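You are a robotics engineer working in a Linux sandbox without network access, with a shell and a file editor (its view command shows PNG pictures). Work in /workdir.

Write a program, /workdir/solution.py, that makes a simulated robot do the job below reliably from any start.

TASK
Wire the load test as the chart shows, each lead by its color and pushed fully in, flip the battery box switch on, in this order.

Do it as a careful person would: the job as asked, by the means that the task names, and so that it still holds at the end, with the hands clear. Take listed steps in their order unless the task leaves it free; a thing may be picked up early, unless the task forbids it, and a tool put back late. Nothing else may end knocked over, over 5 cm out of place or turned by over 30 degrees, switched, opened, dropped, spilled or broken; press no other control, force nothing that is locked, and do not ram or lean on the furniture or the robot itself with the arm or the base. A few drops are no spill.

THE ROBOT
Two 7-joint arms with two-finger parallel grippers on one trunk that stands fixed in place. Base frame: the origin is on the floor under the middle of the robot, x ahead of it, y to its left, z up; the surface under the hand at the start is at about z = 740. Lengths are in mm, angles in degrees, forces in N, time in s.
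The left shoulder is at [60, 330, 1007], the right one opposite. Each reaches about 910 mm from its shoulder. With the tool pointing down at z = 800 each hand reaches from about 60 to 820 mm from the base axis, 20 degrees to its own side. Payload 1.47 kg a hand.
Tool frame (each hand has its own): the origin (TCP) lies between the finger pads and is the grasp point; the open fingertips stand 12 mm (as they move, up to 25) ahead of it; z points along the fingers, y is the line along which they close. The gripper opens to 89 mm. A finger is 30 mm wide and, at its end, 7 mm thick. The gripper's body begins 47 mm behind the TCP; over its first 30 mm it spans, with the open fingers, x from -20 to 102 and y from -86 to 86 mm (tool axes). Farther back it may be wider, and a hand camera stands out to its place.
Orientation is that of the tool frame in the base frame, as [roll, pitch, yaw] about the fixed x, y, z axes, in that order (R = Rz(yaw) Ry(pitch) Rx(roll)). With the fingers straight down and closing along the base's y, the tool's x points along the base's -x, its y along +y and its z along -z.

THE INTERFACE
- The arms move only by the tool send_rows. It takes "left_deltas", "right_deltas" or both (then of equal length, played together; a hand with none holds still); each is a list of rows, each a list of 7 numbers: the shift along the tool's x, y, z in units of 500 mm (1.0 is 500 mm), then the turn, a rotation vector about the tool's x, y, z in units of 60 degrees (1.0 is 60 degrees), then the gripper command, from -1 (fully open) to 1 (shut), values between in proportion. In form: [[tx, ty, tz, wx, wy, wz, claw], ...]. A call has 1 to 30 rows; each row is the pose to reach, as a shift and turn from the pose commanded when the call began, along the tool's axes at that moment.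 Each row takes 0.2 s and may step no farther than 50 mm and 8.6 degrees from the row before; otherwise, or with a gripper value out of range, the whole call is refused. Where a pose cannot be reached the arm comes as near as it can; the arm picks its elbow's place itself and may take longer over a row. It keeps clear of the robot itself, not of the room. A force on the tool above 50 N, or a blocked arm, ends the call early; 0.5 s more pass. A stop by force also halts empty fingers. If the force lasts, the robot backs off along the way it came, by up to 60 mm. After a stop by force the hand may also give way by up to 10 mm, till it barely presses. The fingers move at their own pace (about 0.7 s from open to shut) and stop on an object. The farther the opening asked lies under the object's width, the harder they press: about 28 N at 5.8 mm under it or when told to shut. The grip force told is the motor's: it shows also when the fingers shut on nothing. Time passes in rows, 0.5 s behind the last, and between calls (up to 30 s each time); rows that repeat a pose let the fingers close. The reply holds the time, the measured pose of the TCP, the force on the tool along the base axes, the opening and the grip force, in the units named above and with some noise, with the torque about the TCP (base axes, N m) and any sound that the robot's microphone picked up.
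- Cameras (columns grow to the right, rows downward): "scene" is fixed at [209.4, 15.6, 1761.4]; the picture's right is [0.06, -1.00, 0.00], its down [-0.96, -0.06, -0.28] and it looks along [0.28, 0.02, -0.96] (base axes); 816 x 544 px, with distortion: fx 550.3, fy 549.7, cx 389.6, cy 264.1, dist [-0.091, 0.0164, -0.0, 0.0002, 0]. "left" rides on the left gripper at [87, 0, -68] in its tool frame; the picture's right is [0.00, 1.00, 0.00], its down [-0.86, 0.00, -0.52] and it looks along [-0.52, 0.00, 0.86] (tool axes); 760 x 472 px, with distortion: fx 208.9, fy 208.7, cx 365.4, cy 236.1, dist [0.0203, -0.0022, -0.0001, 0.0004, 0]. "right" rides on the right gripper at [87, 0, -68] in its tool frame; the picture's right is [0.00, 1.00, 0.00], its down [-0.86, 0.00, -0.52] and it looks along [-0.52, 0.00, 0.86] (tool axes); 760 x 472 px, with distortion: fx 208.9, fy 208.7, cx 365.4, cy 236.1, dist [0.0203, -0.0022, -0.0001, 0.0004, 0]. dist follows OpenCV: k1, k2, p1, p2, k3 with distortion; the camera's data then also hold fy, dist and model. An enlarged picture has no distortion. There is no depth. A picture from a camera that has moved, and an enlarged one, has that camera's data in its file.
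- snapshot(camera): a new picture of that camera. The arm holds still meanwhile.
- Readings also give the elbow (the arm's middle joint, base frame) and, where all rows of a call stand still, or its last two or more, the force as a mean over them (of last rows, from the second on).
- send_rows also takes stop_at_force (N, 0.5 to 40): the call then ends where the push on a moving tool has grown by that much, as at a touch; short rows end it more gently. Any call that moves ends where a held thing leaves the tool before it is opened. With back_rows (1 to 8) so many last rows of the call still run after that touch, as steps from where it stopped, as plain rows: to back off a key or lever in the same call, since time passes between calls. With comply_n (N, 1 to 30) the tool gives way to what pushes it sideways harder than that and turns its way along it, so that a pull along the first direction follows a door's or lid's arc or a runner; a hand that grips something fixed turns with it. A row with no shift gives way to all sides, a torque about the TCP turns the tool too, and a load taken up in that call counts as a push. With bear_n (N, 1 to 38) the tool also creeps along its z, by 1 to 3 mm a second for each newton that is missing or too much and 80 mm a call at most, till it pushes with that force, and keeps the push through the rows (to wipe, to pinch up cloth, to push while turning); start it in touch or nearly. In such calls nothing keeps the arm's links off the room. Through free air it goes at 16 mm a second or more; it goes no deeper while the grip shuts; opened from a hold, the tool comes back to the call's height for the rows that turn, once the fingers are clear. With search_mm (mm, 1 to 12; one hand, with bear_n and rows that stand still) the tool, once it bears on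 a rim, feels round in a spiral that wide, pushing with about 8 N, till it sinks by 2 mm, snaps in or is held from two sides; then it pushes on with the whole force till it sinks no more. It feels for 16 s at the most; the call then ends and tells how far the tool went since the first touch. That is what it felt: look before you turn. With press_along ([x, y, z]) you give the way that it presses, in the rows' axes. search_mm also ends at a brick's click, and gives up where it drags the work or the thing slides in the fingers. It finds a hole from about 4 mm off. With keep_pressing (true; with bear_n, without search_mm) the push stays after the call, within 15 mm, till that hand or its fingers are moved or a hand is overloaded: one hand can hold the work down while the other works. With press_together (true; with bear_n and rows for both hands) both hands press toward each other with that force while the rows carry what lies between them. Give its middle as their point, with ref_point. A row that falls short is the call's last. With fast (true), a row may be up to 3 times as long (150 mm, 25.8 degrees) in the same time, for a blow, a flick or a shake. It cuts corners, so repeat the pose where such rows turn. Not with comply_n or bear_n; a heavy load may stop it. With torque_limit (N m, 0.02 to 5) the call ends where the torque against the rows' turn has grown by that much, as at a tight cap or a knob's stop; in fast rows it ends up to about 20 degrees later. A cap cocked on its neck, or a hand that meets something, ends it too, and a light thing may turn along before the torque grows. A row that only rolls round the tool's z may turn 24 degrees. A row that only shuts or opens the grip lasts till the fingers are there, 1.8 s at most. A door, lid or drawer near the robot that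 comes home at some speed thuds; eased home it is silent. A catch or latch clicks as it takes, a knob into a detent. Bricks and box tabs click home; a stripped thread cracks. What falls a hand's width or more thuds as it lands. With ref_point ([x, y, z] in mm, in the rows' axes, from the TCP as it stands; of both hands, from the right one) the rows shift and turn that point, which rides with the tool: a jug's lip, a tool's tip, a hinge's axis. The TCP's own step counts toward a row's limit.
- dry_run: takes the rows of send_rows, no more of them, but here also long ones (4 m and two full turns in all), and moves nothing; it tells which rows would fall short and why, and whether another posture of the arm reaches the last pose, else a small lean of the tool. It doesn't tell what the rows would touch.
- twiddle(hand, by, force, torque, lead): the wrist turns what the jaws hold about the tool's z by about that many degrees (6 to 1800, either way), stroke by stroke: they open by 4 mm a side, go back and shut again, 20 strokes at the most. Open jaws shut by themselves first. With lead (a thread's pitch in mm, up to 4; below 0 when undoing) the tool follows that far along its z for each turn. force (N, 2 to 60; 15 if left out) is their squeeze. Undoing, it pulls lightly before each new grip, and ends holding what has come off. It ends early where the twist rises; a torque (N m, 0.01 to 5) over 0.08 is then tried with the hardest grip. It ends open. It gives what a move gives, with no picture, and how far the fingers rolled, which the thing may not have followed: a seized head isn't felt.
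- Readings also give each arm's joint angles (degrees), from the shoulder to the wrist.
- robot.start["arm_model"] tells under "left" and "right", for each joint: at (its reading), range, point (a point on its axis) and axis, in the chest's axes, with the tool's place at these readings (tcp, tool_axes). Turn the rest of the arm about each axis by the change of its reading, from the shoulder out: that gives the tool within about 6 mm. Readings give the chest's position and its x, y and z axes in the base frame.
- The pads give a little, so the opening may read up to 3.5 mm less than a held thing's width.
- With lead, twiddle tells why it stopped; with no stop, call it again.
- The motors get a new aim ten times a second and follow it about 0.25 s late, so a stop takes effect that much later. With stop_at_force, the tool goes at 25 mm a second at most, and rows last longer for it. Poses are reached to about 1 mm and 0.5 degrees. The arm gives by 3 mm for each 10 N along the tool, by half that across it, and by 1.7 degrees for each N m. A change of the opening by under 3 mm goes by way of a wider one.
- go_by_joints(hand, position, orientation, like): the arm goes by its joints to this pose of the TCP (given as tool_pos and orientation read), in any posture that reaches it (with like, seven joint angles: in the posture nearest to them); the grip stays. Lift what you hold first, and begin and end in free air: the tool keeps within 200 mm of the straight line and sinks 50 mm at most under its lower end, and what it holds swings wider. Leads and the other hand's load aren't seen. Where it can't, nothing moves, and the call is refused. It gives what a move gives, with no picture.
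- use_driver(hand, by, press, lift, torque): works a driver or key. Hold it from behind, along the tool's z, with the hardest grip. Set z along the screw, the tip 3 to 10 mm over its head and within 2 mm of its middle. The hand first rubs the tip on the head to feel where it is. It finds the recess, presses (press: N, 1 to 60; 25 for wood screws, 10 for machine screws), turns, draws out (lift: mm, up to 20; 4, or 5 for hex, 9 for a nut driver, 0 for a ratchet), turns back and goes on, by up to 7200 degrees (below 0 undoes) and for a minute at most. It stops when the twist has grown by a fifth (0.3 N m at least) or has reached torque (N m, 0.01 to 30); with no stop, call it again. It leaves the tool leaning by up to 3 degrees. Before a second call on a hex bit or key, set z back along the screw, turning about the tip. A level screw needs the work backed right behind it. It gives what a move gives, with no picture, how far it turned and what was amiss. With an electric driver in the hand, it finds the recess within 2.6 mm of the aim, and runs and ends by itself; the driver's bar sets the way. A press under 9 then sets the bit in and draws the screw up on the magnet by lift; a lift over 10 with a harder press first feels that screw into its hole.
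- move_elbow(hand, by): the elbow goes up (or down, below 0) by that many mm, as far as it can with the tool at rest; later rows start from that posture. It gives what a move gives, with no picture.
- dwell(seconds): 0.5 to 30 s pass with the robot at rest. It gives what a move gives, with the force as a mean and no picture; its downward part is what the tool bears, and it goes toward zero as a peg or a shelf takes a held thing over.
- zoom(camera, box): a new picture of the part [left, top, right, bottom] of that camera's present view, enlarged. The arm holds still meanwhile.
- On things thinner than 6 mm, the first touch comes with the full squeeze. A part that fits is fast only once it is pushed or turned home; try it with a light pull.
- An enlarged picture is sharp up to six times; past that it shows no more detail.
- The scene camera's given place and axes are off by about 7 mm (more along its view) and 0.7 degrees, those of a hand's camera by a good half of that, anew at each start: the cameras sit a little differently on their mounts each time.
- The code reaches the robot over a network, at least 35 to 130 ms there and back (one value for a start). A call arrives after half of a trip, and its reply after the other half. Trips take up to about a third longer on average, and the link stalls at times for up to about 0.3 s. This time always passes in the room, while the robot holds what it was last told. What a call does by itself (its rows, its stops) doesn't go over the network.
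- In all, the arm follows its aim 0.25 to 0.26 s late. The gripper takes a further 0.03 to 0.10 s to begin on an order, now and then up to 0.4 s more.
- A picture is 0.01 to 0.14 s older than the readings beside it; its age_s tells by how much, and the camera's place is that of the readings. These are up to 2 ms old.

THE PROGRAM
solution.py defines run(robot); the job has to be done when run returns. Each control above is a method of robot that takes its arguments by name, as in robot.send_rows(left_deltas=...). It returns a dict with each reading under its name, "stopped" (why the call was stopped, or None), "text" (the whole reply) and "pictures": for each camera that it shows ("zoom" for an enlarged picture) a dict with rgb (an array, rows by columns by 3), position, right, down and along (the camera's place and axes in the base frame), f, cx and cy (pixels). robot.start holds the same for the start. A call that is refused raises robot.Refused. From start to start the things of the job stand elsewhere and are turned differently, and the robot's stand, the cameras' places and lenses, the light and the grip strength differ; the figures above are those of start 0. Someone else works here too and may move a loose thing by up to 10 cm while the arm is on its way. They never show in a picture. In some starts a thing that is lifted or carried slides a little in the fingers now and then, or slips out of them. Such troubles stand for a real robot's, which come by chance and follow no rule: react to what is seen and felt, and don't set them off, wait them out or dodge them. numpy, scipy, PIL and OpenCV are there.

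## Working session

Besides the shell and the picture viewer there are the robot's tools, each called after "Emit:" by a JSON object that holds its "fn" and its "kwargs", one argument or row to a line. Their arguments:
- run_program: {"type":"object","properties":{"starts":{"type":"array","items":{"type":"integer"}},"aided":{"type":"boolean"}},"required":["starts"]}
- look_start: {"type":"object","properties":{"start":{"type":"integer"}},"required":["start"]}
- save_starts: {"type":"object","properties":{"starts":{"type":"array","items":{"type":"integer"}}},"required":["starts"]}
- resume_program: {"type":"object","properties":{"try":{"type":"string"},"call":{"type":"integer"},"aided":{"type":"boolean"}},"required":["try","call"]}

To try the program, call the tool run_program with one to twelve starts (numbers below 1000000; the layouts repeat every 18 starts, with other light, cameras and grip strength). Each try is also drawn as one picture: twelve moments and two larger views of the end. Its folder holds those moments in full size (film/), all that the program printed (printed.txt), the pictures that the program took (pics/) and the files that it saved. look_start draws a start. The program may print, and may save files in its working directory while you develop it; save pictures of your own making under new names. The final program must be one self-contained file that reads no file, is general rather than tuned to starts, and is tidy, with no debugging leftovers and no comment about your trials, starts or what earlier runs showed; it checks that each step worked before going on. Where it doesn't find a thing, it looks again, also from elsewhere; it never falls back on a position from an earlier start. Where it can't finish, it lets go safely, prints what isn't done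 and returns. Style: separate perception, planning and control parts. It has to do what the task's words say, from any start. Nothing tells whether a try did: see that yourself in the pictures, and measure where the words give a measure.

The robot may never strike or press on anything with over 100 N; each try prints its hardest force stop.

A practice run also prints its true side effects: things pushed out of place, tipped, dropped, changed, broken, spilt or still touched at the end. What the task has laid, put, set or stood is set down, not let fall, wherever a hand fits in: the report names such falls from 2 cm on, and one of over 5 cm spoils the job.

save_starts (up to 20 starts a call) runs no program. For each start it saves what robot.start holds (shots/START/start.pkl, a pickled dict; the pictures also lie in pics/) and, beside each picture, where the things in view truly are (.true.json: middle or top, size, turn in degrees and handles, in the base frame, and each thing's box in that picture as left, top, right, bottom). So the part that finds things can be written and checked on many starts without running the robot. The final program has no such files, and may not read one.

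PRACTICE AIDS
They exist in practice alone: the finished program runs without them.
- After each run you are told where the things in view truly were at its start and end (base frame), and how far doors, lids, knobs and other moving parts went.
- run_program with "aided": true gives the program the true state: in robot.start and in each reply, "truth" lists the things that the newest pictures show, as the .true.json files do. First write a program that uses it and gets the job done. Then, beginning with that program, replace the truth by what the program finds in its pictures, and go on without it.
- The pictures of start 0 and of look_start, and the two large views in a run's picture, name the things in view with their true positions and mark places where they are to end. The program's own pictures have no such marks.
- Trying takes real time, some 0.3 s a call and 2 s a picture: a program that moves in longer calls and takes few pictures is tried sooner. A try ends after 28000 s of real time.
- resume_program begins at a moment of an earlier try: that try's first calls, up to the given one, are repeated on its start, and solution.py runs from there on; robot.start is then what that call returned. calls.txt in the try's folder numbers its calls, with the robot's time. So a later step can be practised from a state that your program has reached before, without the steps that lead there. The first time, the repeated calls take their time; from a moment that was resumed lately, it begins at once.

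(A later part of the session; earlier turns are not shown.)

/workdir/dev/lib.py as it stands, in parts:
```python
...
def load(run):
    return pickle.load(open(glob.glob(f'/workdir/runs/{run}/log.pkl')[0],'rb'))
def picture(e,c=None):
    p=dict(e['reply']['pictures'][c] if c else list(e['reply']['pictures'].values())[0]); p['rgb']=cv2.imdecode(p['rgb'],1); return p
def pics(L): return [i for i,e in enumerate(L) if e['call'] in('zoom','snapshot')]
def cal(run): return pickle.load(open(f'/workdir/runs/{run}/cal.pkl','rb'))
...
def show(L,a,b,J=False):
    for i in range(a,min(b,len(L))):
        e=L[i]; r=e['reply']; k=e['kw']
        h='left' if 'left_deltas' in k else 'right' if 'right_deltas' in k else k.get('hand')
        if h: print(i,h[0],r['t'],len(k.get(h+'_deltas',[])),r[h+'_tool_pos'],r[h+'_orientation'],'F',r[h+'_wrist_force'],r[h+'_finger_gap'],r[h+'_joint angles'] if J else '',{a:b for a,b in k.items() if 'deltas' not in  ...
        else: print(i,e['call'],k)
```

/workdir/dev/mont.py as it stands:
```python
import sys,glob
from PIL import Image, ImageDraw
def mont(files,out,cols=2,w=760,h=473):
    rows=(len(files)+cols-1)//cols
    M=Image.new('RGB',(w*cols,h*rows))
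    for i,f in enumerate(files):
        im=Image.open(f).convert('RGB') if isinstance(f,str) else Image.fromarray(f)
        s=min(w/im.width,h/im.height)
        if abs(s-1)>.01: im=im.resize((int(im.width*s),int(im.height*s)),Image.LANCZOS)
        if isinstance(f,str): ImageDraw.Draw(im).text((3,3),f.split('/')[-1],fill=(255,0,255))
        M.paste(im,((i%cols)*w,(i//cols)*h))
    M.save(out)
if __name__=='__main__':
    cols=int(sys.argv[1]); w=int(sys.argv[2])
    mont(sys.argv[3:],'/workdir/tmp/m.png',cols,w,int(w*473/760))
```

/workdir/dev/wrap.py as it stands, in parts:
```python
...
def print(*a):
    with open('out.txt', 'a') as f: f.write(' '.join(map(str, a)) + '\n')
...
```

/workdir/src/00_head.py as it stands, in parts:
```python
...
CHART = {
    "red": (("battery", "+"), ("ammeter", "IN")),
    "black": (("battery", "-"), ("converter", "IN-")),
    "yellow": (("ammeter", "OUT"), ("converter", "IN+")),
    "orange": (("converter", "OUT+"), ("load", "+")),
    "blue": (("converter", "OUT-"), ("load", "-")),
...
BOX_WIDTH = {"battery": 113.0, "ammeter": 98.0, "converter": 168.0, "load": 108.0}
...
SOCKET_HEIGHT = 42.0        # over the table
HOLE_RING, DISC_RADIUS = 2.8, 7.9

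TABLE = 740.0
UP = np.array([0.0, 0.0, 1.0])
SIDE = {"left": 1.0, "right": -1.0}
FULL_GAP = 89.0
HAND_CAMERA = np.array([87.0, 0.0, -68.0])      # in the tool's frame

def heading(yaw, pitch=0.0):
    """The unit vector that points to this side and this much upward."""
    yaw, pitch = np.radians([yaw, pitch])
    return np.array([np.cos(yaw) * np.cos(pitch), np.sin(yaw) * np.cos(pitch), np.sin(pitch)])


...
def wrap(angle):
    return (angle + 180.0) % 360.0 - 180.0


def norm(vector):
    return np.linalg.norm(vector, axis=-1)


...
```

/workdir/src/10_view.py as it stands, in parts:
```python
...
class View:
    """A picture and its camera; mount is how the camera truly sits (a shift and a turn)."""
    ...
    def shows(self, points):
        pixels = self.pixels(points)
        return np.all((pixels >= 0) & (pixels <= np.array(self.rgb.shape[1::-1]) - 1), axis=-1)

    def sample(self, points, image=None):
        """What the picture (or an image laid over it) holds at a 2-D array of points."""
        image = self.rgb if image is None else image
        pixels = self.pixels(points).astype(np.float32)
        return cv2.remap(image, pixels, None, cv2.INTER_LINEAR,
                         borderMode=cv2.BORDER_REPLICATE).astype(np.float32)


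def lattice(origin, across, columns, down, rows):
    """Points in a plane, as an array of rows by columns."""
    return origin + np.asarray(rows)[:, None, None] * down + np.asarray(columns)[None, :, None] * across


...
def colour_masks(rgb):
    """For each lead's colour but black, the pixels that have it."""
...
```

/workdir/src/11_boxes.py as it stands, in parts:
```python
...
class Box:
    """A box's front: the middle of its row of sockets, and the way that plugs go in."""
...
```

```bash
cd /workdir && cat > src/12_leads.py <<'E'
# ---- The leads -------------------------------------------------------------------------

@dataclass
class Plug:
    """A plug: its middle, and the way that its pin points."""
    colour: str
    centre: np.ndarray
    yaw: float
    pitch: float = 0.0

    @property
    def axis(self):
        return heading(self.yaw, self.pitch)

    def at(self, along):
        return self.centre + np.multiply.outer(along, self.axis)


def table_colour(rgb):
    pixels = np.float32(rgb[::4, ::4]).reshape(-1, 3)
    grey = pixels[pixels.min(axis=1) >= 0.7 * pixels.max(axis=1)]
    return np.median(grey[grey.mean(axis=1) >= 0.6 * np.percentile(grey.mean(axis=1), 90)], axis=0)


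def depth_in(mask):
    """How many cells each cell of a mask lies from its edge."""
    return np.maximum(cv2.distanceTransform(np.uint8(mask), cv2.DIST_L2, 5) - 0.5, 0)


def wide_parts(mask, radius):
    """The parts of a mask that a disc of this radius fits in."""
    return mask & (depth_in(depth_in(mask) < radius) < radius + 2)


class LeadView:
    """A view split up by the leads' colours; solids (corner points) are what else it is known to show."""

    def __init__(self, view, solids):
        self.view = view
        balanced = cv2.GaussianBlur(np.float32(view.rgb), (0, 0), 0.6) / table_colour(view.rgb)
        masks = colour_masks(balanced * 170)
        brightest = balanced.max(axis=-1)
        masks["black"] = (brightest < 0.56) & (balanced.min(axis=-1) > 0.62 * brightest - 0.03)
        solid = np.zeros(brightest.shape, np.uint8)
        for corners in solids:
            cv2.fillConvexPoly(solid, cv2.convexHull(np.int32(view.pixels(corners).clip(-9999, 9999))), 1)
        self.solid = solid > 0
        scale = view.focal[0] / (view.place[2] - TABLE)
        for colour, mask in masks.items():
            mask = cv2.morphologyEx(np.uint8(mask & ~self.solid), cv2.MORPH_CLOSE, np.ones((3, 3)))
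            masks[colour] = cv2.medianBlur(mask, 3) > 0
        self.not_table = (brightest < 0.56) | (balanced.min(axis=-1) < 0.65 * brightest)
        thin = {colour: mask & ~wide_parts(mask, 10 * scale) for colour, mask in masks.items()}
        self.inside, self.hidden = {}, {}
        for colour, mask in masks.items():
            others = np.any([thin[other] for other in masks if other != colour], axis=0)
            self.inside[colour] = np.clip(depth_in(mask) - depth_in(~mask), -200, 200)
            self.hidden[colour] = np.float32(cv2.dilate(np.uint8(others | self.solid), np.ones((5, 5))))

    def read(self, colour, points):
        """How many mm inside this colour's outline the points appear, and whether that can be told."""
        view = self.view
        pixels = view.pixels(points).astype(np.float32)
        inside = cv2.remap(self.inside[colour], pixels, None, cv2.INTER_LINEAR, borderMode=cv2.BORDER_REPLICATE)
        hidden = cv2.remap(self.hidden[colour], pixels, None, cv2.INTER_NEAREST, borderValue=1)
        return inside * ((points - view.place) @ view.axes[:, 2] / view.focal[0]), 1 - hidden


class Relief:
    """The table from above, carved out of several views: where each lead runs, and how high."""

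    CELL = 1.5

    def __init__(self, views, low, high):
        self.low = np.array([low[0], low[1], TABLE])
        self.points = lattice(self.low, heading(90), np.arange(0, high[1] - low[1], self.CELL),
                              heading(0), np.arange(0, high[0] - low[0], self.CELL))
        shape = self.points.shape[:2]
        self.girth = {colour: np.full(shape, -9.0, np.float32) for colour in CHART}
        self.height = {colour: np.zeros(shape, np.float32) for colour in CHART}
        for height in np.arange(2.0, 64.0, 3.5):
            for colour in CHART:
                inside, told = np.array([view.read(colour, self.points + UP * height) for view in views]).swapaxes(0, 1)
                votes = np.clip(np.where(inside < 0, 2.5 * inside, inside), -9, 6) * told
                girth = np.where(told.sum(axis=0) >= 2, votes.sum(axis=0) / np.maximum(told.sum(axis=0), 1), -9)
                better = girth - 0.004 * height > self.girth[colour]
                self.girth[colour][better] = girth[better] - 0.004 * height
                self.height[colour][better] = height
E
cat > tmp/a.py <<'E'
exec(open('/workdir/dev/lib.py').read())
import time
run=sys.argv[1]; L=load(run); mounts,bx=cal(run); boxes={n:Box(n,*b) for n,b in bx.items()}
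S=[i for i in pics(L) if L[i]['kw'].get('box')==[148,0,582,270]]
COL=dict(red=(255,0,0),black=(0,0,0),yellow=(220,200,0),orange=(255,130,0),blue=(0,60,255))
def body(b): return np.array([b.middle+b.inward*d+b.leftward*s*(BOX_WIDTH[b.name]/2+3)+UP*z for d in(-3,100) for s in(-1,1) for z in(-42,100)])
def pose(L,i,h):
    r=next(L[j]['reply'] for j in range(i,-1,-1) if h+'_tool_pos' in L[j]['reply'])
    return np.array(r[h+'_tool_pos']),Rotation.from_euler('xyz',r[h+'_orientation'],degrees=True).as_matrix(),r[h+'_finger_gap']
def fingers(p,A,gap): return [p+np.array([[x,s*(gap/2+y),z] for x in(-17,17) for y,z in((-1,27),(9,27),(-1,-20),(22,-20))])@A.T for s in(-1,1)]
ims=[]
for k in map(int,sys.argv[2:]):
    t=time.time()
    V=[LeadView(View(picture(L[i]),mounts[L[i]['kw']['camera']]),[body(b) for b in boxes.values()]+fingers(*pose(L,i,L[i]['kw']['camera']))) for i in S[6*k:6*k+6]]
    t1=time.time(); m=boxes['battery'].middle
    R=Relief(V,m+[-370,-600,0],m+[30,220,0]); print(t1-t,time.time()-t1)
    im=np.full(R.points.shape,255,np.uint8); H=im.copy()
    for c in ['black','red','yellow','orange','blue']:
        k=R.girth[c]>0; im[k]=COL[c]; H[k]=cv2.applyColorMap(np.uint8(R.height[c]*4),cv2.COLORMAP_JET)[...,::-1][k]
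    ims+=[im[::-1,::-1].copy(),H[::-1,::-1].copy()]
mont(ims,'/workdir/tmp/m.png',2,820,400)
E
python3 tmp/a.py 007_start18 0 4 8
```

```text
0.663316011428833 4.014458656311035
0.6163537502288818 4.3230671882629395
0.6028504371643066 3.941715717315674
```

View /workdir/tmp/m.png

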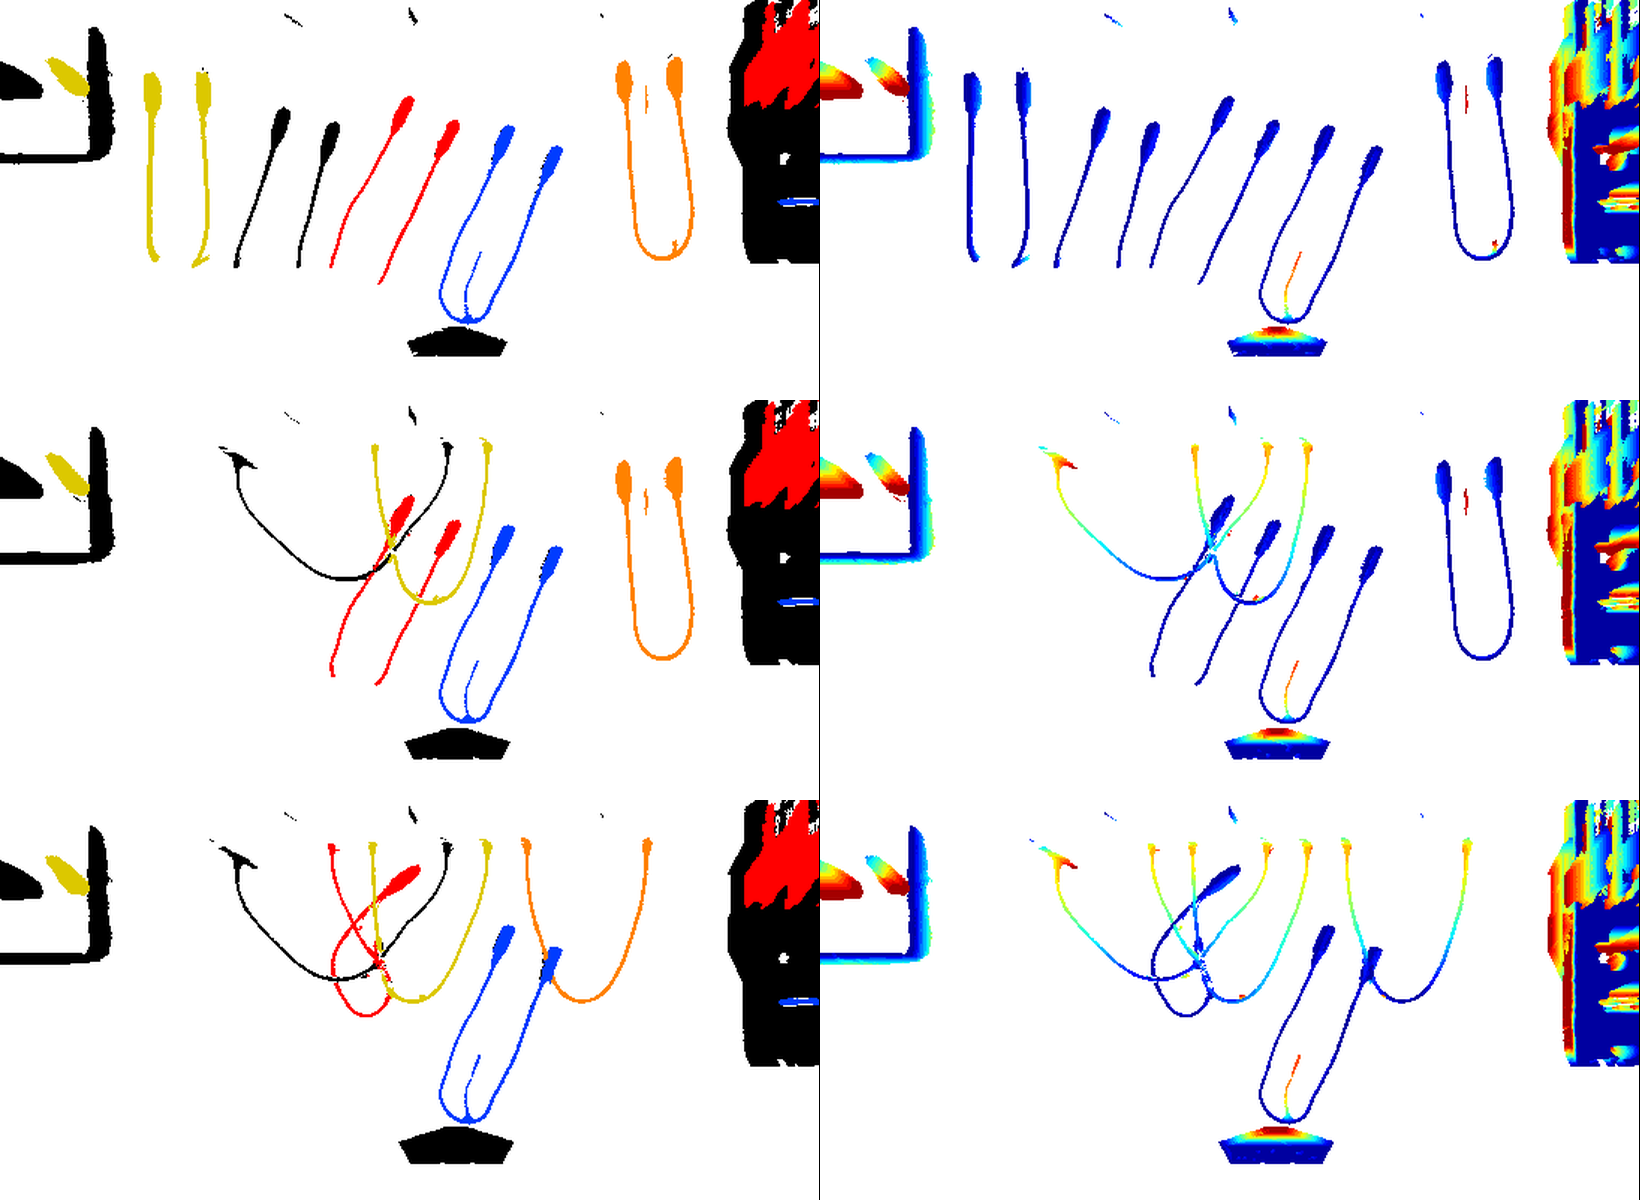

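```bash
cd /workdir && cat > src/12_leads.py <<'E'
# ---- The leads -------------------------------------------------------------------------

@dataclass(eq=False)
class Plug:
    """A plug: its middle, and the way that its pin points."""
    colour: str
    centre: np.ndarray
    yaw: float
    pitch: float = 0.0

    @property
    def axis(self):
        return heading(self.yaw, self.pitch)

    def at(self, along):
        return self.centre + np.multiply.outer(along, self.axis)

    def outline(self, eye):
        """Points on the outline of the plug's coloured part, as it is seen from eye."""
        side = np.cross(self.axis, eye - self.centre)
        side /= norm(side)
        near = np.cross(side, self.axis) * np.sign((self.at(PLUG_FRONT) - eye) @ self.axis)
        along = np.array([-29, -26, -24, -22, -20, -14, -11, -8, -5, -2, 1, 4, 7, 9.0])
        flank = np.outer(np.interp(along, *PLUG_PROFILE), side)
        angles = np.radians([-60, -48, -36, -24, 24, 36, 48, 60])
        rim = PLUG_RADIUS * (np.outer(np.cos(angles), near) + np.outer(np.sin(angles), side))
        return np.concatenate([self.at(along) + flank, self.at(along) - flank, self.at(PLUG_FRONT) + rim])


def table_colour(rgb):
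    pixels = np.float32(rgb[::4, ::4]).reshape(-1, 3)
    grey = pixels[pixels.min(axis=1) >= 0.7 * pixels.max(axis=1)]
    return np.median(grey[grey.mean(axis=1) >= 0.6 * np.percentile(grey.mean(axis=1), 90)], axis=0)


def depth_in(mask):
    """How many cells each cell of a mask lies from its edge."""
    return np.clip(cv2.distanceTransform(np.uint8(mask), cv2.DIST_L2, 5) - 0.5, 0, 500)


def wide_parts(mask, radius):
    """The parts of a mask that a disc of this radius fits in."""
    return mask & (depth_in(depth_in(mask) < radius) < radius + 2)


class LeadView:
    """A view split up by the leads' colours; solids (corner points) are what else it is known to show."""

    def __init__(self, view, solids):
        self.view = view
        balanced = cv2.GaussianBlur(np.float32(view.rgb), (0, 0), 0.6) / table_colour(view.rgb)
        most, least = balanced.max(axis=-1), balanced.min(axis=-1)
        masks = {**colour_masks(balanced * 170), "black": (most < 0.56) & (least > 0.62 * most - 0.03)}
        solid = np.zeros(most.shape, np.uint8)
        for corners in solids:
            cv2.fillConvexPoly(solid, cv2.convexHull(np.int32(view.pixels(corners).clip(-9999, 9999))), 1)
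        for colour, mask in masks.items():
            closed = cv2.morphologyEx(np.uint8(mask) & (1 - solid), cv2.MORPH_CLOSE, np.ones((3, 3)))
            masks[colour] = cv2.medianBlur(closed, 3) > 0
        widest = 10 * view.focal[0] / (view.place[2] - TABLE)
        thin = {colour: mask & ~wide_parts(mask, widest) for colour, mask in masks.items()}
        self.inside = {}
        for colour, mask in masks.items():
            hidden = np.any([solid] + [thin[other] for other in masks if other != colour], axis=0)
            self.inside[colour] = depth_in(mask) - depth_in(~mask)
            self.inside[colour][cv2.dilate(np.uint8(hidden), np.ones((3, 3))) > 0] = np.nan
        self.bare = np.float32((most > 0.56) & (least > 0.7 * most) & (solid == 0))

    def read(self, points, colours):
        """How many mm inside each colour's outline the points appear; NaN where they are hidden."""
        view = self.view
        pixels = np.float32(view.pixels(points))
        scale = np.float32((points - view.place) @ view.axes[:, 2] / view.focal[0])
        return scale * np.array([cv2.remap(self.inside[colour], pixels, None, cv2.INTER_LINEAR, borderValue=np.nan)
                                 for colour in colours])


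def fit_plug(views, guess, slack=(20.0, 20.0, 4.0, 40.0, 8.0)):
    """The plug whose outline best fits the views, and the share of its outline that they bear out.

    slack tells how far x, y, z, yaw and pitch may well be from the guess."""
    first = np.array([*guess.centre, guess.yaw, guess.pitch, 0.0])

    def misses(values):
        plug = Plug(guess.colour, values[:3], *values[3:5])
        return np.concatenate([view.read(plug.outline(view.view.place)[None], [plug.colour]).ravel()
                               for view in views]) - values[5]

    def terms(change):
        return np.concatenate([np.nan_to_num(misses(first + change)) / 0.5, change / [*slack, 0.3]])

    def rates(change):
        return np.stack([terms(change + step) - terms(change - step) for step in 0.2 * np.eye(6)], axis=1) / 0.4

    values = first + least_squares(terms, np.zeros(6), rates, loss="cauchy", max_nfev=25).x
    miss = misses(values)
    borne_out = np.sum(np.abs(miss) < 0.9) / max(np.sum(np.isfinite(miss)), 0.6 * len(miss) / len(views))
    return Plug(guess.colour, values[:3], wrap(values[3]), values[4]), borne_out


class Relief:
    """The table from above, carved out of several views: where each lead runs, and how high."""

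    CELL = 1.5

    def __init__(self, views, low, high):
        self.views, self.low = views, np.array([low[0], low[1], TABLE])
        self.points = lattice(self.low, heading(90), np.arange(0, high[1] - low[1], self.CELL),
                              heading(0), np.arange(0, high[0] - low[0], self.CELL))
        girth = np.full((len(CHART), *self.points.shape[:2]), -9.0, np.float32)
        height = np.zeros_like(girth)
        for level in np.arange(2.0, 64.0, 3.5):
            inside = np.array([view.read(self.points + UP * level, CHART) for view in views])
            count = np.isfinite(inside).sum(axis=0)
            votes = np.nansum(np.clip(np.minimum(inside, 2.5 * inside), -9, 6), axis=0)
            here = np.where(count >= 2, votes / np.maximum(count, 1) - 0.004 * level, -9)
            height[here > girth] = level
            girth = np.float32(np.maximum(girth, here))
        self.girth, self.height = dict(zip(CHART, girth)), dict(zip(CHART, height))
        bare = np.any([view.view.shows(self.points) & (view.view.sample(self.points, view.bare) > 0.5)
                       for view in views], axis=0)
        labels, _ = ndimage.label(wide_parts(~wide_parts(~bare, 13 / self.CELL), 18 / self.CELL))
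        self.room = depth_in(labels == np.bincount(labels[labels > 0], minlength=2).argmax()) * self.CELL

    def at(self, image, points):
        """What one of the maps holds under these points."""
        cells = np.rint((np.asarray(points)[..., :2] - self.low[:2]) / self.CELL).astype(int)
        cells = np.clip(cells, 0, np.array(image.shape) - 1)
        return image[cells[..., 0], cells[..., 1]]

    def plugs(self, colour):
        """The plugs of a colour that lie on the open table, the plainest first."""
        steps = np.arange(-27, 28) * self.CELL
        x, y = np.meshgrid(steps, steps, indexing="ij")
        yaws, matches = np.arange(0, 360, 10), []
        for yaw in yaws:
            ahead, aside = heading(yaw)[:2]
            along, across = x * ahead + y * aside, np.abs(y * ahead - x * aside)
            shape = np.minimum(np.interp(along, *PLUG_PROFILE) - across, PLUG_FRONT - along).clip(0, None)
            window = np.float32((along > -38) & (along < 19) & (across < 9))
            girth = self.girth[colour].clip(0, None)
            overlap = 2 * cv2.filter2D(girth, -1, np.float32(shape * window)) - cv2.filter2D(girth ** 2, -1, window)
            matches.append(overlap / np.sum((shape * window) ** 2))
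        match = np.max(matches, axis=0) * (self.room > 4)
        found = []
        for cell in map(tuple, np.argwhere((match == ndimage.maximum_filter(match, 9)) & (match > 0.4))):
            guess = Plug(colour, self.points[cell] + UP * max(self.height[colour][cell], PLUG_RADIUS),
                         yaws[np.argmax([each[cell] for each in matches])])
            plug, borne_out = fit_plug(self.views, guess)
            found.append((borne_out + match[cell], plug, borne_out))
        return found
E
python3 - <<'E'
import re
p='/workdir/src/00_head.py'; s=open(p).read()
s=s.replace("HOLE_RING, DISC_RADIUS = 2.8, 7.9\n","""HOLE_RING, DISC_RADIUS = 2.8, 7.9

# A plug, measured from its middle toward its pin.
PLUG_TAIL, PLUG_FRONT, PIN_TIP, PLUG_RADIUS = -27.0, 11.0, 27.0, 5.5
PLUG_PROFILE = ((-27.1, -27.0, -17.1, -17.0), (2.0, 2.6, 4.4, PLUG_RADIUS))     # its radius along it
CABLE_LENGTH = 340.0
""")
open(p,'w').write(s)
E
cat >> dev/lib.py <<'E'

import time
COL=dict(red=(255,0,0),black=(0,0,0),yellow=(220,200,0),orange=(255,130,0),blue=(0,60,255))
def body(b): return np.array([b.middle+b.inward*d+b.leftward*s*(BOX_WIDTH[b.name]/2+3)+UP*z for d in(-3,100) for s in(-1,1) for z in(-42,100)])
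def pose(L,i,h):
    r=next(L[j]['reply'] for j in range(i,-1,-1) if h+'_tool_pos' in L[j]['reply'])
    return np.array(r[h+'_tool_pos']),Rotation.from_euler('xyz',r[h+'_orientation'],degrees=True).as_matrix(),r[h+'_finger_gap']
def fingers(p,A,gap): return [p+np.array([[x,s*(gap/2+y),z] for x in(-17,17) for y,z in((-1,27),(9,27),(-1,-20),(22,-20))])@A.T for s in(-1,1)]
def tplugs(L,i): return [Plug(t['name'].split()[0],np.array(t['centre']),wrap(t['yaw']-90),90-t['tilt']) for t in L[i]['reply'].get('truth',[]) if 'plug' in t['name']]
def draw(R):
    im=np.full(R.points.shape,255,np.uint8); im[R.room<=0]=200; H=im.copy()
    for c in ['black','red','yellow','orange','blue']:
        k=R.girth[c]>0; im[k]=COL[c]; H[k]=cv2.applyColorMap(np.uint8(R.height[c]*4),cv2.COLORMAP_JET)[...,::-1][k]
    return [im[::-1,::-1].copy(),H[::-1,::-1].copy()]
E
cat > tmp/a.py <<'E'
exec(open('/workdir/dev/lib.py').read())
run=sys.argv[1]; L=load(run); mounts,bx=cal(run); boxes={n:Box(n,*b) for n,b in bx.items()}
S=[i for i in pics(L) if L[i]['kw'].get('box')==[148,0,582,270]]
ims=[]
for k in map(int,sys.argv[2:]):
    t=time.time(); I=S[6*k:6*k+6]
    V=[LeadView(View(picture(L[i]),mounts[L[i]['kw']['camera']]),[body(b) for b in boxes.values()]+fingers(*pose(L,i,L[i]['kw']['camera']))) for i in I]
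    t1=time.time(); m=boxes['battery'].middle
    R=Relief(V,m+[-370,-600,0],m+[30,220,0]); t2=time.time()
    T=sum([tplugs(L,i) for i in I],[])
    for c in CHART:
        for q,p,b in R.plugs(c):
            tp=min([t for t in T if t.colour==c],key=lambda t:norm(t.centre-p.centre))
            print(k,c,round(q-b,2),round(b,2),p.centre-tp.centre,round(wrap(p.yaw-tp.yaw),1),round(p.pitch,1),tp.pitch)
    print(t1-t,t2-t1,time.time()-t2)
    ims+=draw(R)
mont(ims,'/workdir/tmp/m.png',2,820,400)
E
python3 tmp/a.py 007_start18 0 4 8;python3 tmp/a.py 007_start16 0 5 7
```

```text
0 red 0.81 0.64 [-8.23  4.14  1.94] 178.8 0.8 0
0 red 0.86 0.98 [ 0.57 -0.38  1.98] -0.1 -0.8 0
0 red 0.84 0.65 [-9.56  3.73  1.51] 178.5 0.9 0
0 red 0.86 1.0 [-0.15 -1.04  1.53] -0.6 0.1 0
0 black 0.57 0.35 [-36.72 212.8    4.13] -72.5 1.4 0
0 black 0.61 0.26 [-36.98 231.77   4.27] 107.9 0.4 0
0 black 0.46 0.52 [-41.07 273.92  15.65] 112.2 -1.9 0
0 black 0.65 0.58 [-11.15   2.93  -0.14] 176.4 -0.7 0
0 black 0.73 0.83 [ 0.4  -0.88 -0.08] -0.0 -0.6 0
0 black 0.61 0.56 [-10.39   2.41  -0.98] 177.4 -1.5 0
0 black 0.7 0.76 [ 0.13 -0.8  -1.03] -0.4 -0.4 0
0 yellow 0.41 0.49 [-163.92   -2.4    -3.12] -170.7 -0.6 0
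0 yellow 0.41 0.61 [-152.83    0.98   -3.34] -178.1 -4.7 0
0 yellow 0.41 0.62 [-131.28    0.97   -2.61] -178.6 -4.3 0
0 yellow 0.42 0.54 [-110.84    0.82   -2.3 ] 178.1 -5.1 0
0 yellow 0.43 0.56 [-98.19   0.79  -2.24] 0.5 -0.7 0
0 yellow 0.4 0.57 [-69.72  -0.2   -2.51] 172.6 -10.2 0
0 yellow 0.41 0.53 [-44.07  -1.44  -0.81] 1.4 -0.9 0
0 yellow 0.56 0.62 [-10.15  -1.47   0.22] 179.9 0.1 0
0 yellow 0.64 1.0 [ 1.28 -1.16 -0.81] 0.3 -1.4 0
0 orange 0.53 0.65 [-10.37  -1.46   1.68] 177.5 1.4 0
0 orange 0.46 0.65 [-9.79 -1.03  1.48] 177.1 2.0 0
0 orange 0.55 0.97 [-0.08 -0.53  1.64] -0.2 0.7 0
0 orange 0.53 0.97 [ 0.09 -0.19  1.33] -0.6 1.5 0
0 blue 0.79 0.67 [-7.91  3.52  1.68] 179.7 -1.2 0
0 blue 0.86 0.97 [ 0.54 -0.1   1.8 ] 0.6 0.2 0
0 blue 0.74 0.59 [-9.97  3.91  1.74] 179.1 -2.5 0
0 blue 0.82 0.98 [ 0.46 -0.73  1.72] 0.7 0.3 0
0.58290696144104 1.4820635318756104 7.154968023300171
4 red 0.81 0.59 [-10.7    5.52   0.79] 176.7 -2.2 0
4 red 0.86 0.98 [ 0.47 -0.32  1.35] -0.7 0.7 0
4 red 0.67 0.62 [-10.21   3.96   1.68] 178.0 1.9 0
4 red 0.69 0.99 [-0.51 -0.87  2.21] -0.6 1.0 0
4 black 0.62 0.0 [-8.42  0.19 15.73] -114.7 0.1 0
4 black 0.6 0.0 [-4.12 25.18  6.45] 68.1 -14.9 0
4 yellow 0.43 0.53 [-19.14  -0.07   0.53] -0.9 1.7 0
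4 orange 0.58 0.67 [-9.29 -1.37  1.74] 178.6 -0.6 0
4 orange 0.44 0.55 [-10.04  -0.94   0.79] 179.0 2.7 0
4 orange 0.63 0.95 [ 0.21 -0.44  1.67] 0.3 -0.2 0
4 orange 0.5 0.95 [-0.04 -0.06  1.49] -0.3 1.7 0
4 blue 0.79 0.58 [-8.09  3.64  2.01] 179.8 -0.3 0
4 blue 0.86 0.89 [ 0.58 -0.2   1.98] 0.1 0.4 0
4 blue 0.73 0.63 [-8.87  3.46  1.6 ] 179.4 -3.1 0
4 blue 0.8 0.96 [ 0.26 -0.63  1.92] 0.3 1.0 0
0.5295181274414062 1.3579859733581543 5.524701356887817
8 red 0.44 0.29 [-96.73  22.47  -0.47] -96.5 -0.8 0
8 red 0.45 0.22 [-83.27  30.45  13.13] 78.8 7.0 0
8 red 0.75 0.62 [-6.55  7.35  0.52] -178.6 0.3 0
8 red 0.78 0.99 [-0.17 -0.7   0.55] 0.4 0.0 0
8 black 0.44 0.44 [-114.7   160.03  -35.71] -83.6 -4.5 0
8 black 0.45 0.49 [-112.99  193.33  -38.93] 88.9 -0.5 0
8 black 0.71 0.55 [-12.16   2.25   7.44] -105.3 -2.5 0
8 black 0.68 0.0 [ 5.1   8.82 -1.48] 63.4 -0.2 0
8 black 0.4 0.19 [ 10.18  31.48 -17.34] -150.8 0.2 0
8 yellow 0.43 0.46 [-29.36   0.22   0.87] 176.9 -1.6 0
8 yellow 0.46 0.61 [-9.86 -0.24  1.84] -1.1 3.2 0
8 orange 0.43 0.56 [-13.99   0.21   0.88] 0.3 2.4 0
8 orange 0.49 0.97 [ 0.05 -0.12  0.82] -1.0 0.0 0
8 blue 0.76 0.52 [-9.71  4.63 -1.05] -177.2 0.5 0
8 blue 0.82 0.95 [ 1.08  0.21 -0.65] 1.8 -2.8 0
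8 blue 0.73 0.57 [-10.55   4.2    1.32] 179.0 -4.4 0
8 blue 0.81 0.99 [ 0.46 -0.73  1.81] 0.7 0.8 0
0.47246670722961426 1.1417183876037598 5.888070344924927
0 red 0.8 0.62 [-9.65  0.92 -0.21] 179.7 0.3 0
0 red 0.78 0.57 [-11.04   0.91  -0.03] 178.0 1.0 0
0 red 0.91 0.98 [ 0.25 -0.38 -0.22] -0.1 -0.5 0
0 red 0.85 0.96 [ 0.78 -0.82 -0.28] -0.5 0.6 0
0 black 0.71 0.59 [-8.66 -0.06 -1.73] -179.7 1.5 0
0 black 0.58 0.57 [-8.79  1.01 -1.85] -179.5 1.7 0
0 black 0.77 0.79 [ 0.59 -0.83 -1.63] 0.5 0.6 0
0 black 0.66 0.78 [ 0.9   0.08 -1.63] 0.2 0.4 0
0 black 0.66 0.33 [ 74.48 -55.65  11.16] -174.1 0.4 0
0 yellow 0.59 0.53 [-10.38  -0.69  -0.57] 179.3 1.2 0
0 yellow 0.67 1.0 [ 0.7  -0.51  0.11] -0.3 -0.5 0
0 orange 0.63 0.68 [-9.08  1.66  0.5 ] 178.7 3.7 0
0 orange 0.68 0.59 [-10.33   1.54  -0.42] 178.6 -0.6 0
0 orange 0.68 1.0 [ 0.12 -0.83  0.14] -0.6 -1.4 0
0 orange 0.71 0.96 [ 0.77 -1.39 -0.53] -0.1 -0.5 0
0 blue 0.77 0.59 [-11.04  -0.36  -0.38] 179.9 0.2 0
0 blue 0.83 0.64 [-9.56 -0.32 -0.08] 179.4 1.2 0
0 blue 0.84 0.99 [-0.08 -0.79  0.18] 0.3 0.9 0
0 blue 0.91 1.0 [ 0.28 -0.62  0.14] 0.5 0.8 0
0.545968770980835 1.6647231578826904 6.092440843582153
5 red 0.59 0.13 [-4.   16.37 32.74] 162.7 -0.3 1
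5 red 0.64 0.69 [ 0.91 -0.22 -4.14] 1.7 -0.1 1
5 red 0.54 0.48 [ 7.18  9.71 -1.41] -178.8 1.6 1
5 red 0.51 0.39 [ 17.16 -38.38  33.1 ] 40.1 -3.1 1
5 red 0.51 0.33 [ 18.92 -27.54  27.  ] -158.2 0.2 1
5 black 0.69 0.48 [-7.73  5.34 -1.25] -174.7 4.0 0
5 black 0.41 0.49 [   5.03 -107.06   16.65] 175.5 -0.6 0
5 black 0.76 0.61 [ 1.87 -2.13  0.56] -0.3 3.2 0
5 black 0.41 0.62 [  10.28 -115.03   17.85] -2.1 1.4 0
5 black 0.42 0.61 [  23.1  -124.26   18.19] -178.1 0.5 0
5 black 0.46 0.66 [  27.9  -107.47   -5.53] 178.0 -4.4 0
5 black 0.44 0.62 [  31.98 -130.46   18.23] -2.1 2.8 0
5 black 0.48 0.71 [ 34.1  -97.79  -5.89] 178.8 -3.3 0
5 black 0.49 0.73 [ 37.95 -55.91  15.29] 177.9 2.7 0
5 black 0.46 0.66 [  39.33 -116.03   -4.6 ] -0.8 1.7 0
5 black 0.48 0.7 [ 42.81 -46.13  14.69] 178.1 3.5 0
5 black 0.5 0.69 [ 42.62 -89.29  -6.5 ] 178.7 -2.9 0
5 black 0.5 0.52 [  46.18 -107.68  -17.22] -2.4 8.1 0
5 black 0.54 0.68 [ 52.29 -81.95  -6.56] 178.0 -3.4 0
5 black 0.5 0.71 [ 53.17 -96.77  -6.39] -0.0 -0.2 0
5 black 0.55 0.74 [ 56.61 -69.93  -7.74] 176.7 -4.4 0
5 black 0.48 0.71 [ 61.07 -59.51  16.18] -4.9 3.0 0
5 black 0.55 0.72 [ 59.38 -86.91  -6.52] -2.4 3.2 0
5 black 0.58 0.71 [ 66.82 -77.82  -6.89] -0.2 0.0 0
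5 black 0.51 0.64 [ 72.43 -68.28  -6.74] -1.0 0.5 0
5 black 0.53 0.67 [ 74.42 -57.64  18.52] -4.8 2.9 0
5 black 0.42 0.53 [ 88.02 -30.3  -23.65] 173.0 -3.8 0
5 black 0.44 0.5 [ 95.84 -36.26 -23.16] -2.8 1.4 0
5 yellow 0.59 0.55 [-11.28  -0.5   -0.62] -179.9 1.0 0
5 yellow 0.68 0.97 [ 0.41 -0.47 -0.63] 0.7 -2.0 0
5 orange 0.6 0.63 [-8.69  1.34  0.5 ] 178.3 4.2 0
5 orange 0.64 0.65 [-8.85  0.93 -0.88] 178.4 3.4 0
5 orange 0.65 1.0 [-0.01 -0.98  0.08] -0.3 -0.5 0
5 orange 0.68 0.95 [ 1.03 -1.72 -0.97] -0.3 -1.0 0
5 blue 0.42 0.47 [-131.15  -11.08   -0.75] 72.7 -0.5 -5
5 blue 0.44 0.36 [-72.63 -99.58   0.66] 43.6 5.0 2
5 blue 0.79 0.47 [-9.02 -0.6   2.  ] 0.2 1.6 -5
5 blue 0.84 0.42 [ 2.94 -2.06  2.04] 176.3 4.3 -5
0.5174448490142822 1.4617021083831787 9.290732383728027Traceback (most recent call last):
  File "/workdir/tmp/a.py", line 9, in <module>
    R=Relief(V,m+[-370,-600,0],m+[30,220,0]); t2=time.time()
  File "<string>", line 421, in __init__
  File "<string>", line 342, in wide_parts
  File "<string>", line 337, in depth_in
cv2.error: OpenCV(4.12.0) :-1: error: (-5:Bad argument) in function 'distanceTransform'
> Overload resolution failed:
>  - src is not a numpy array, neither a scalar
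>  - Expected Ptr<cv::UMat> for argument 'src'
```

```bash
cd /workdir && cat > tmp/b.py <<'E'
exec(open('/workdir/dev/lib.py').read())
run='007_start16'; L=load(run); mounts,bx=cal(run); boxes={n:Box(n,*b) for n,b in bx.items()}
S=[i for i in pics(L) if L[i]['kw'].get('box')==[148,0,582,270]]
ims=[]
for k in (0,5):
    I=S[6*k:6*k+6]
    V=[LeadView(View(picture(L[i]),mounts[L[i]['kw']['camera']]),[body(b) for b in boxes.values()]+fingers(*pose(L,i,L[i]['kw']['camera']))) for i in I]
    m=boxes['battery'].middle
    R=Relief(V,m+[-370,-600,0],m+[30,220,0])
    ims+=draw(R)[:1]
    v=V[2 if k else 0]; b=(np.float32(v.view.rgb)/table_colour(v.view.rgb)).max(-1)
    im=v.view.rgb.copy(); im[b<0.56]=(0,255,0); im[b<0.48]=(0,0,255); im[b<0.40]=(255,0,255); im[b<0.32]=0
    ims+=[v.view.rgb,im]
mont(ims,'/workdir/tmp/m.png',3,660,410)
E
python3 tmp/b.py
```

```text
(no output)
```

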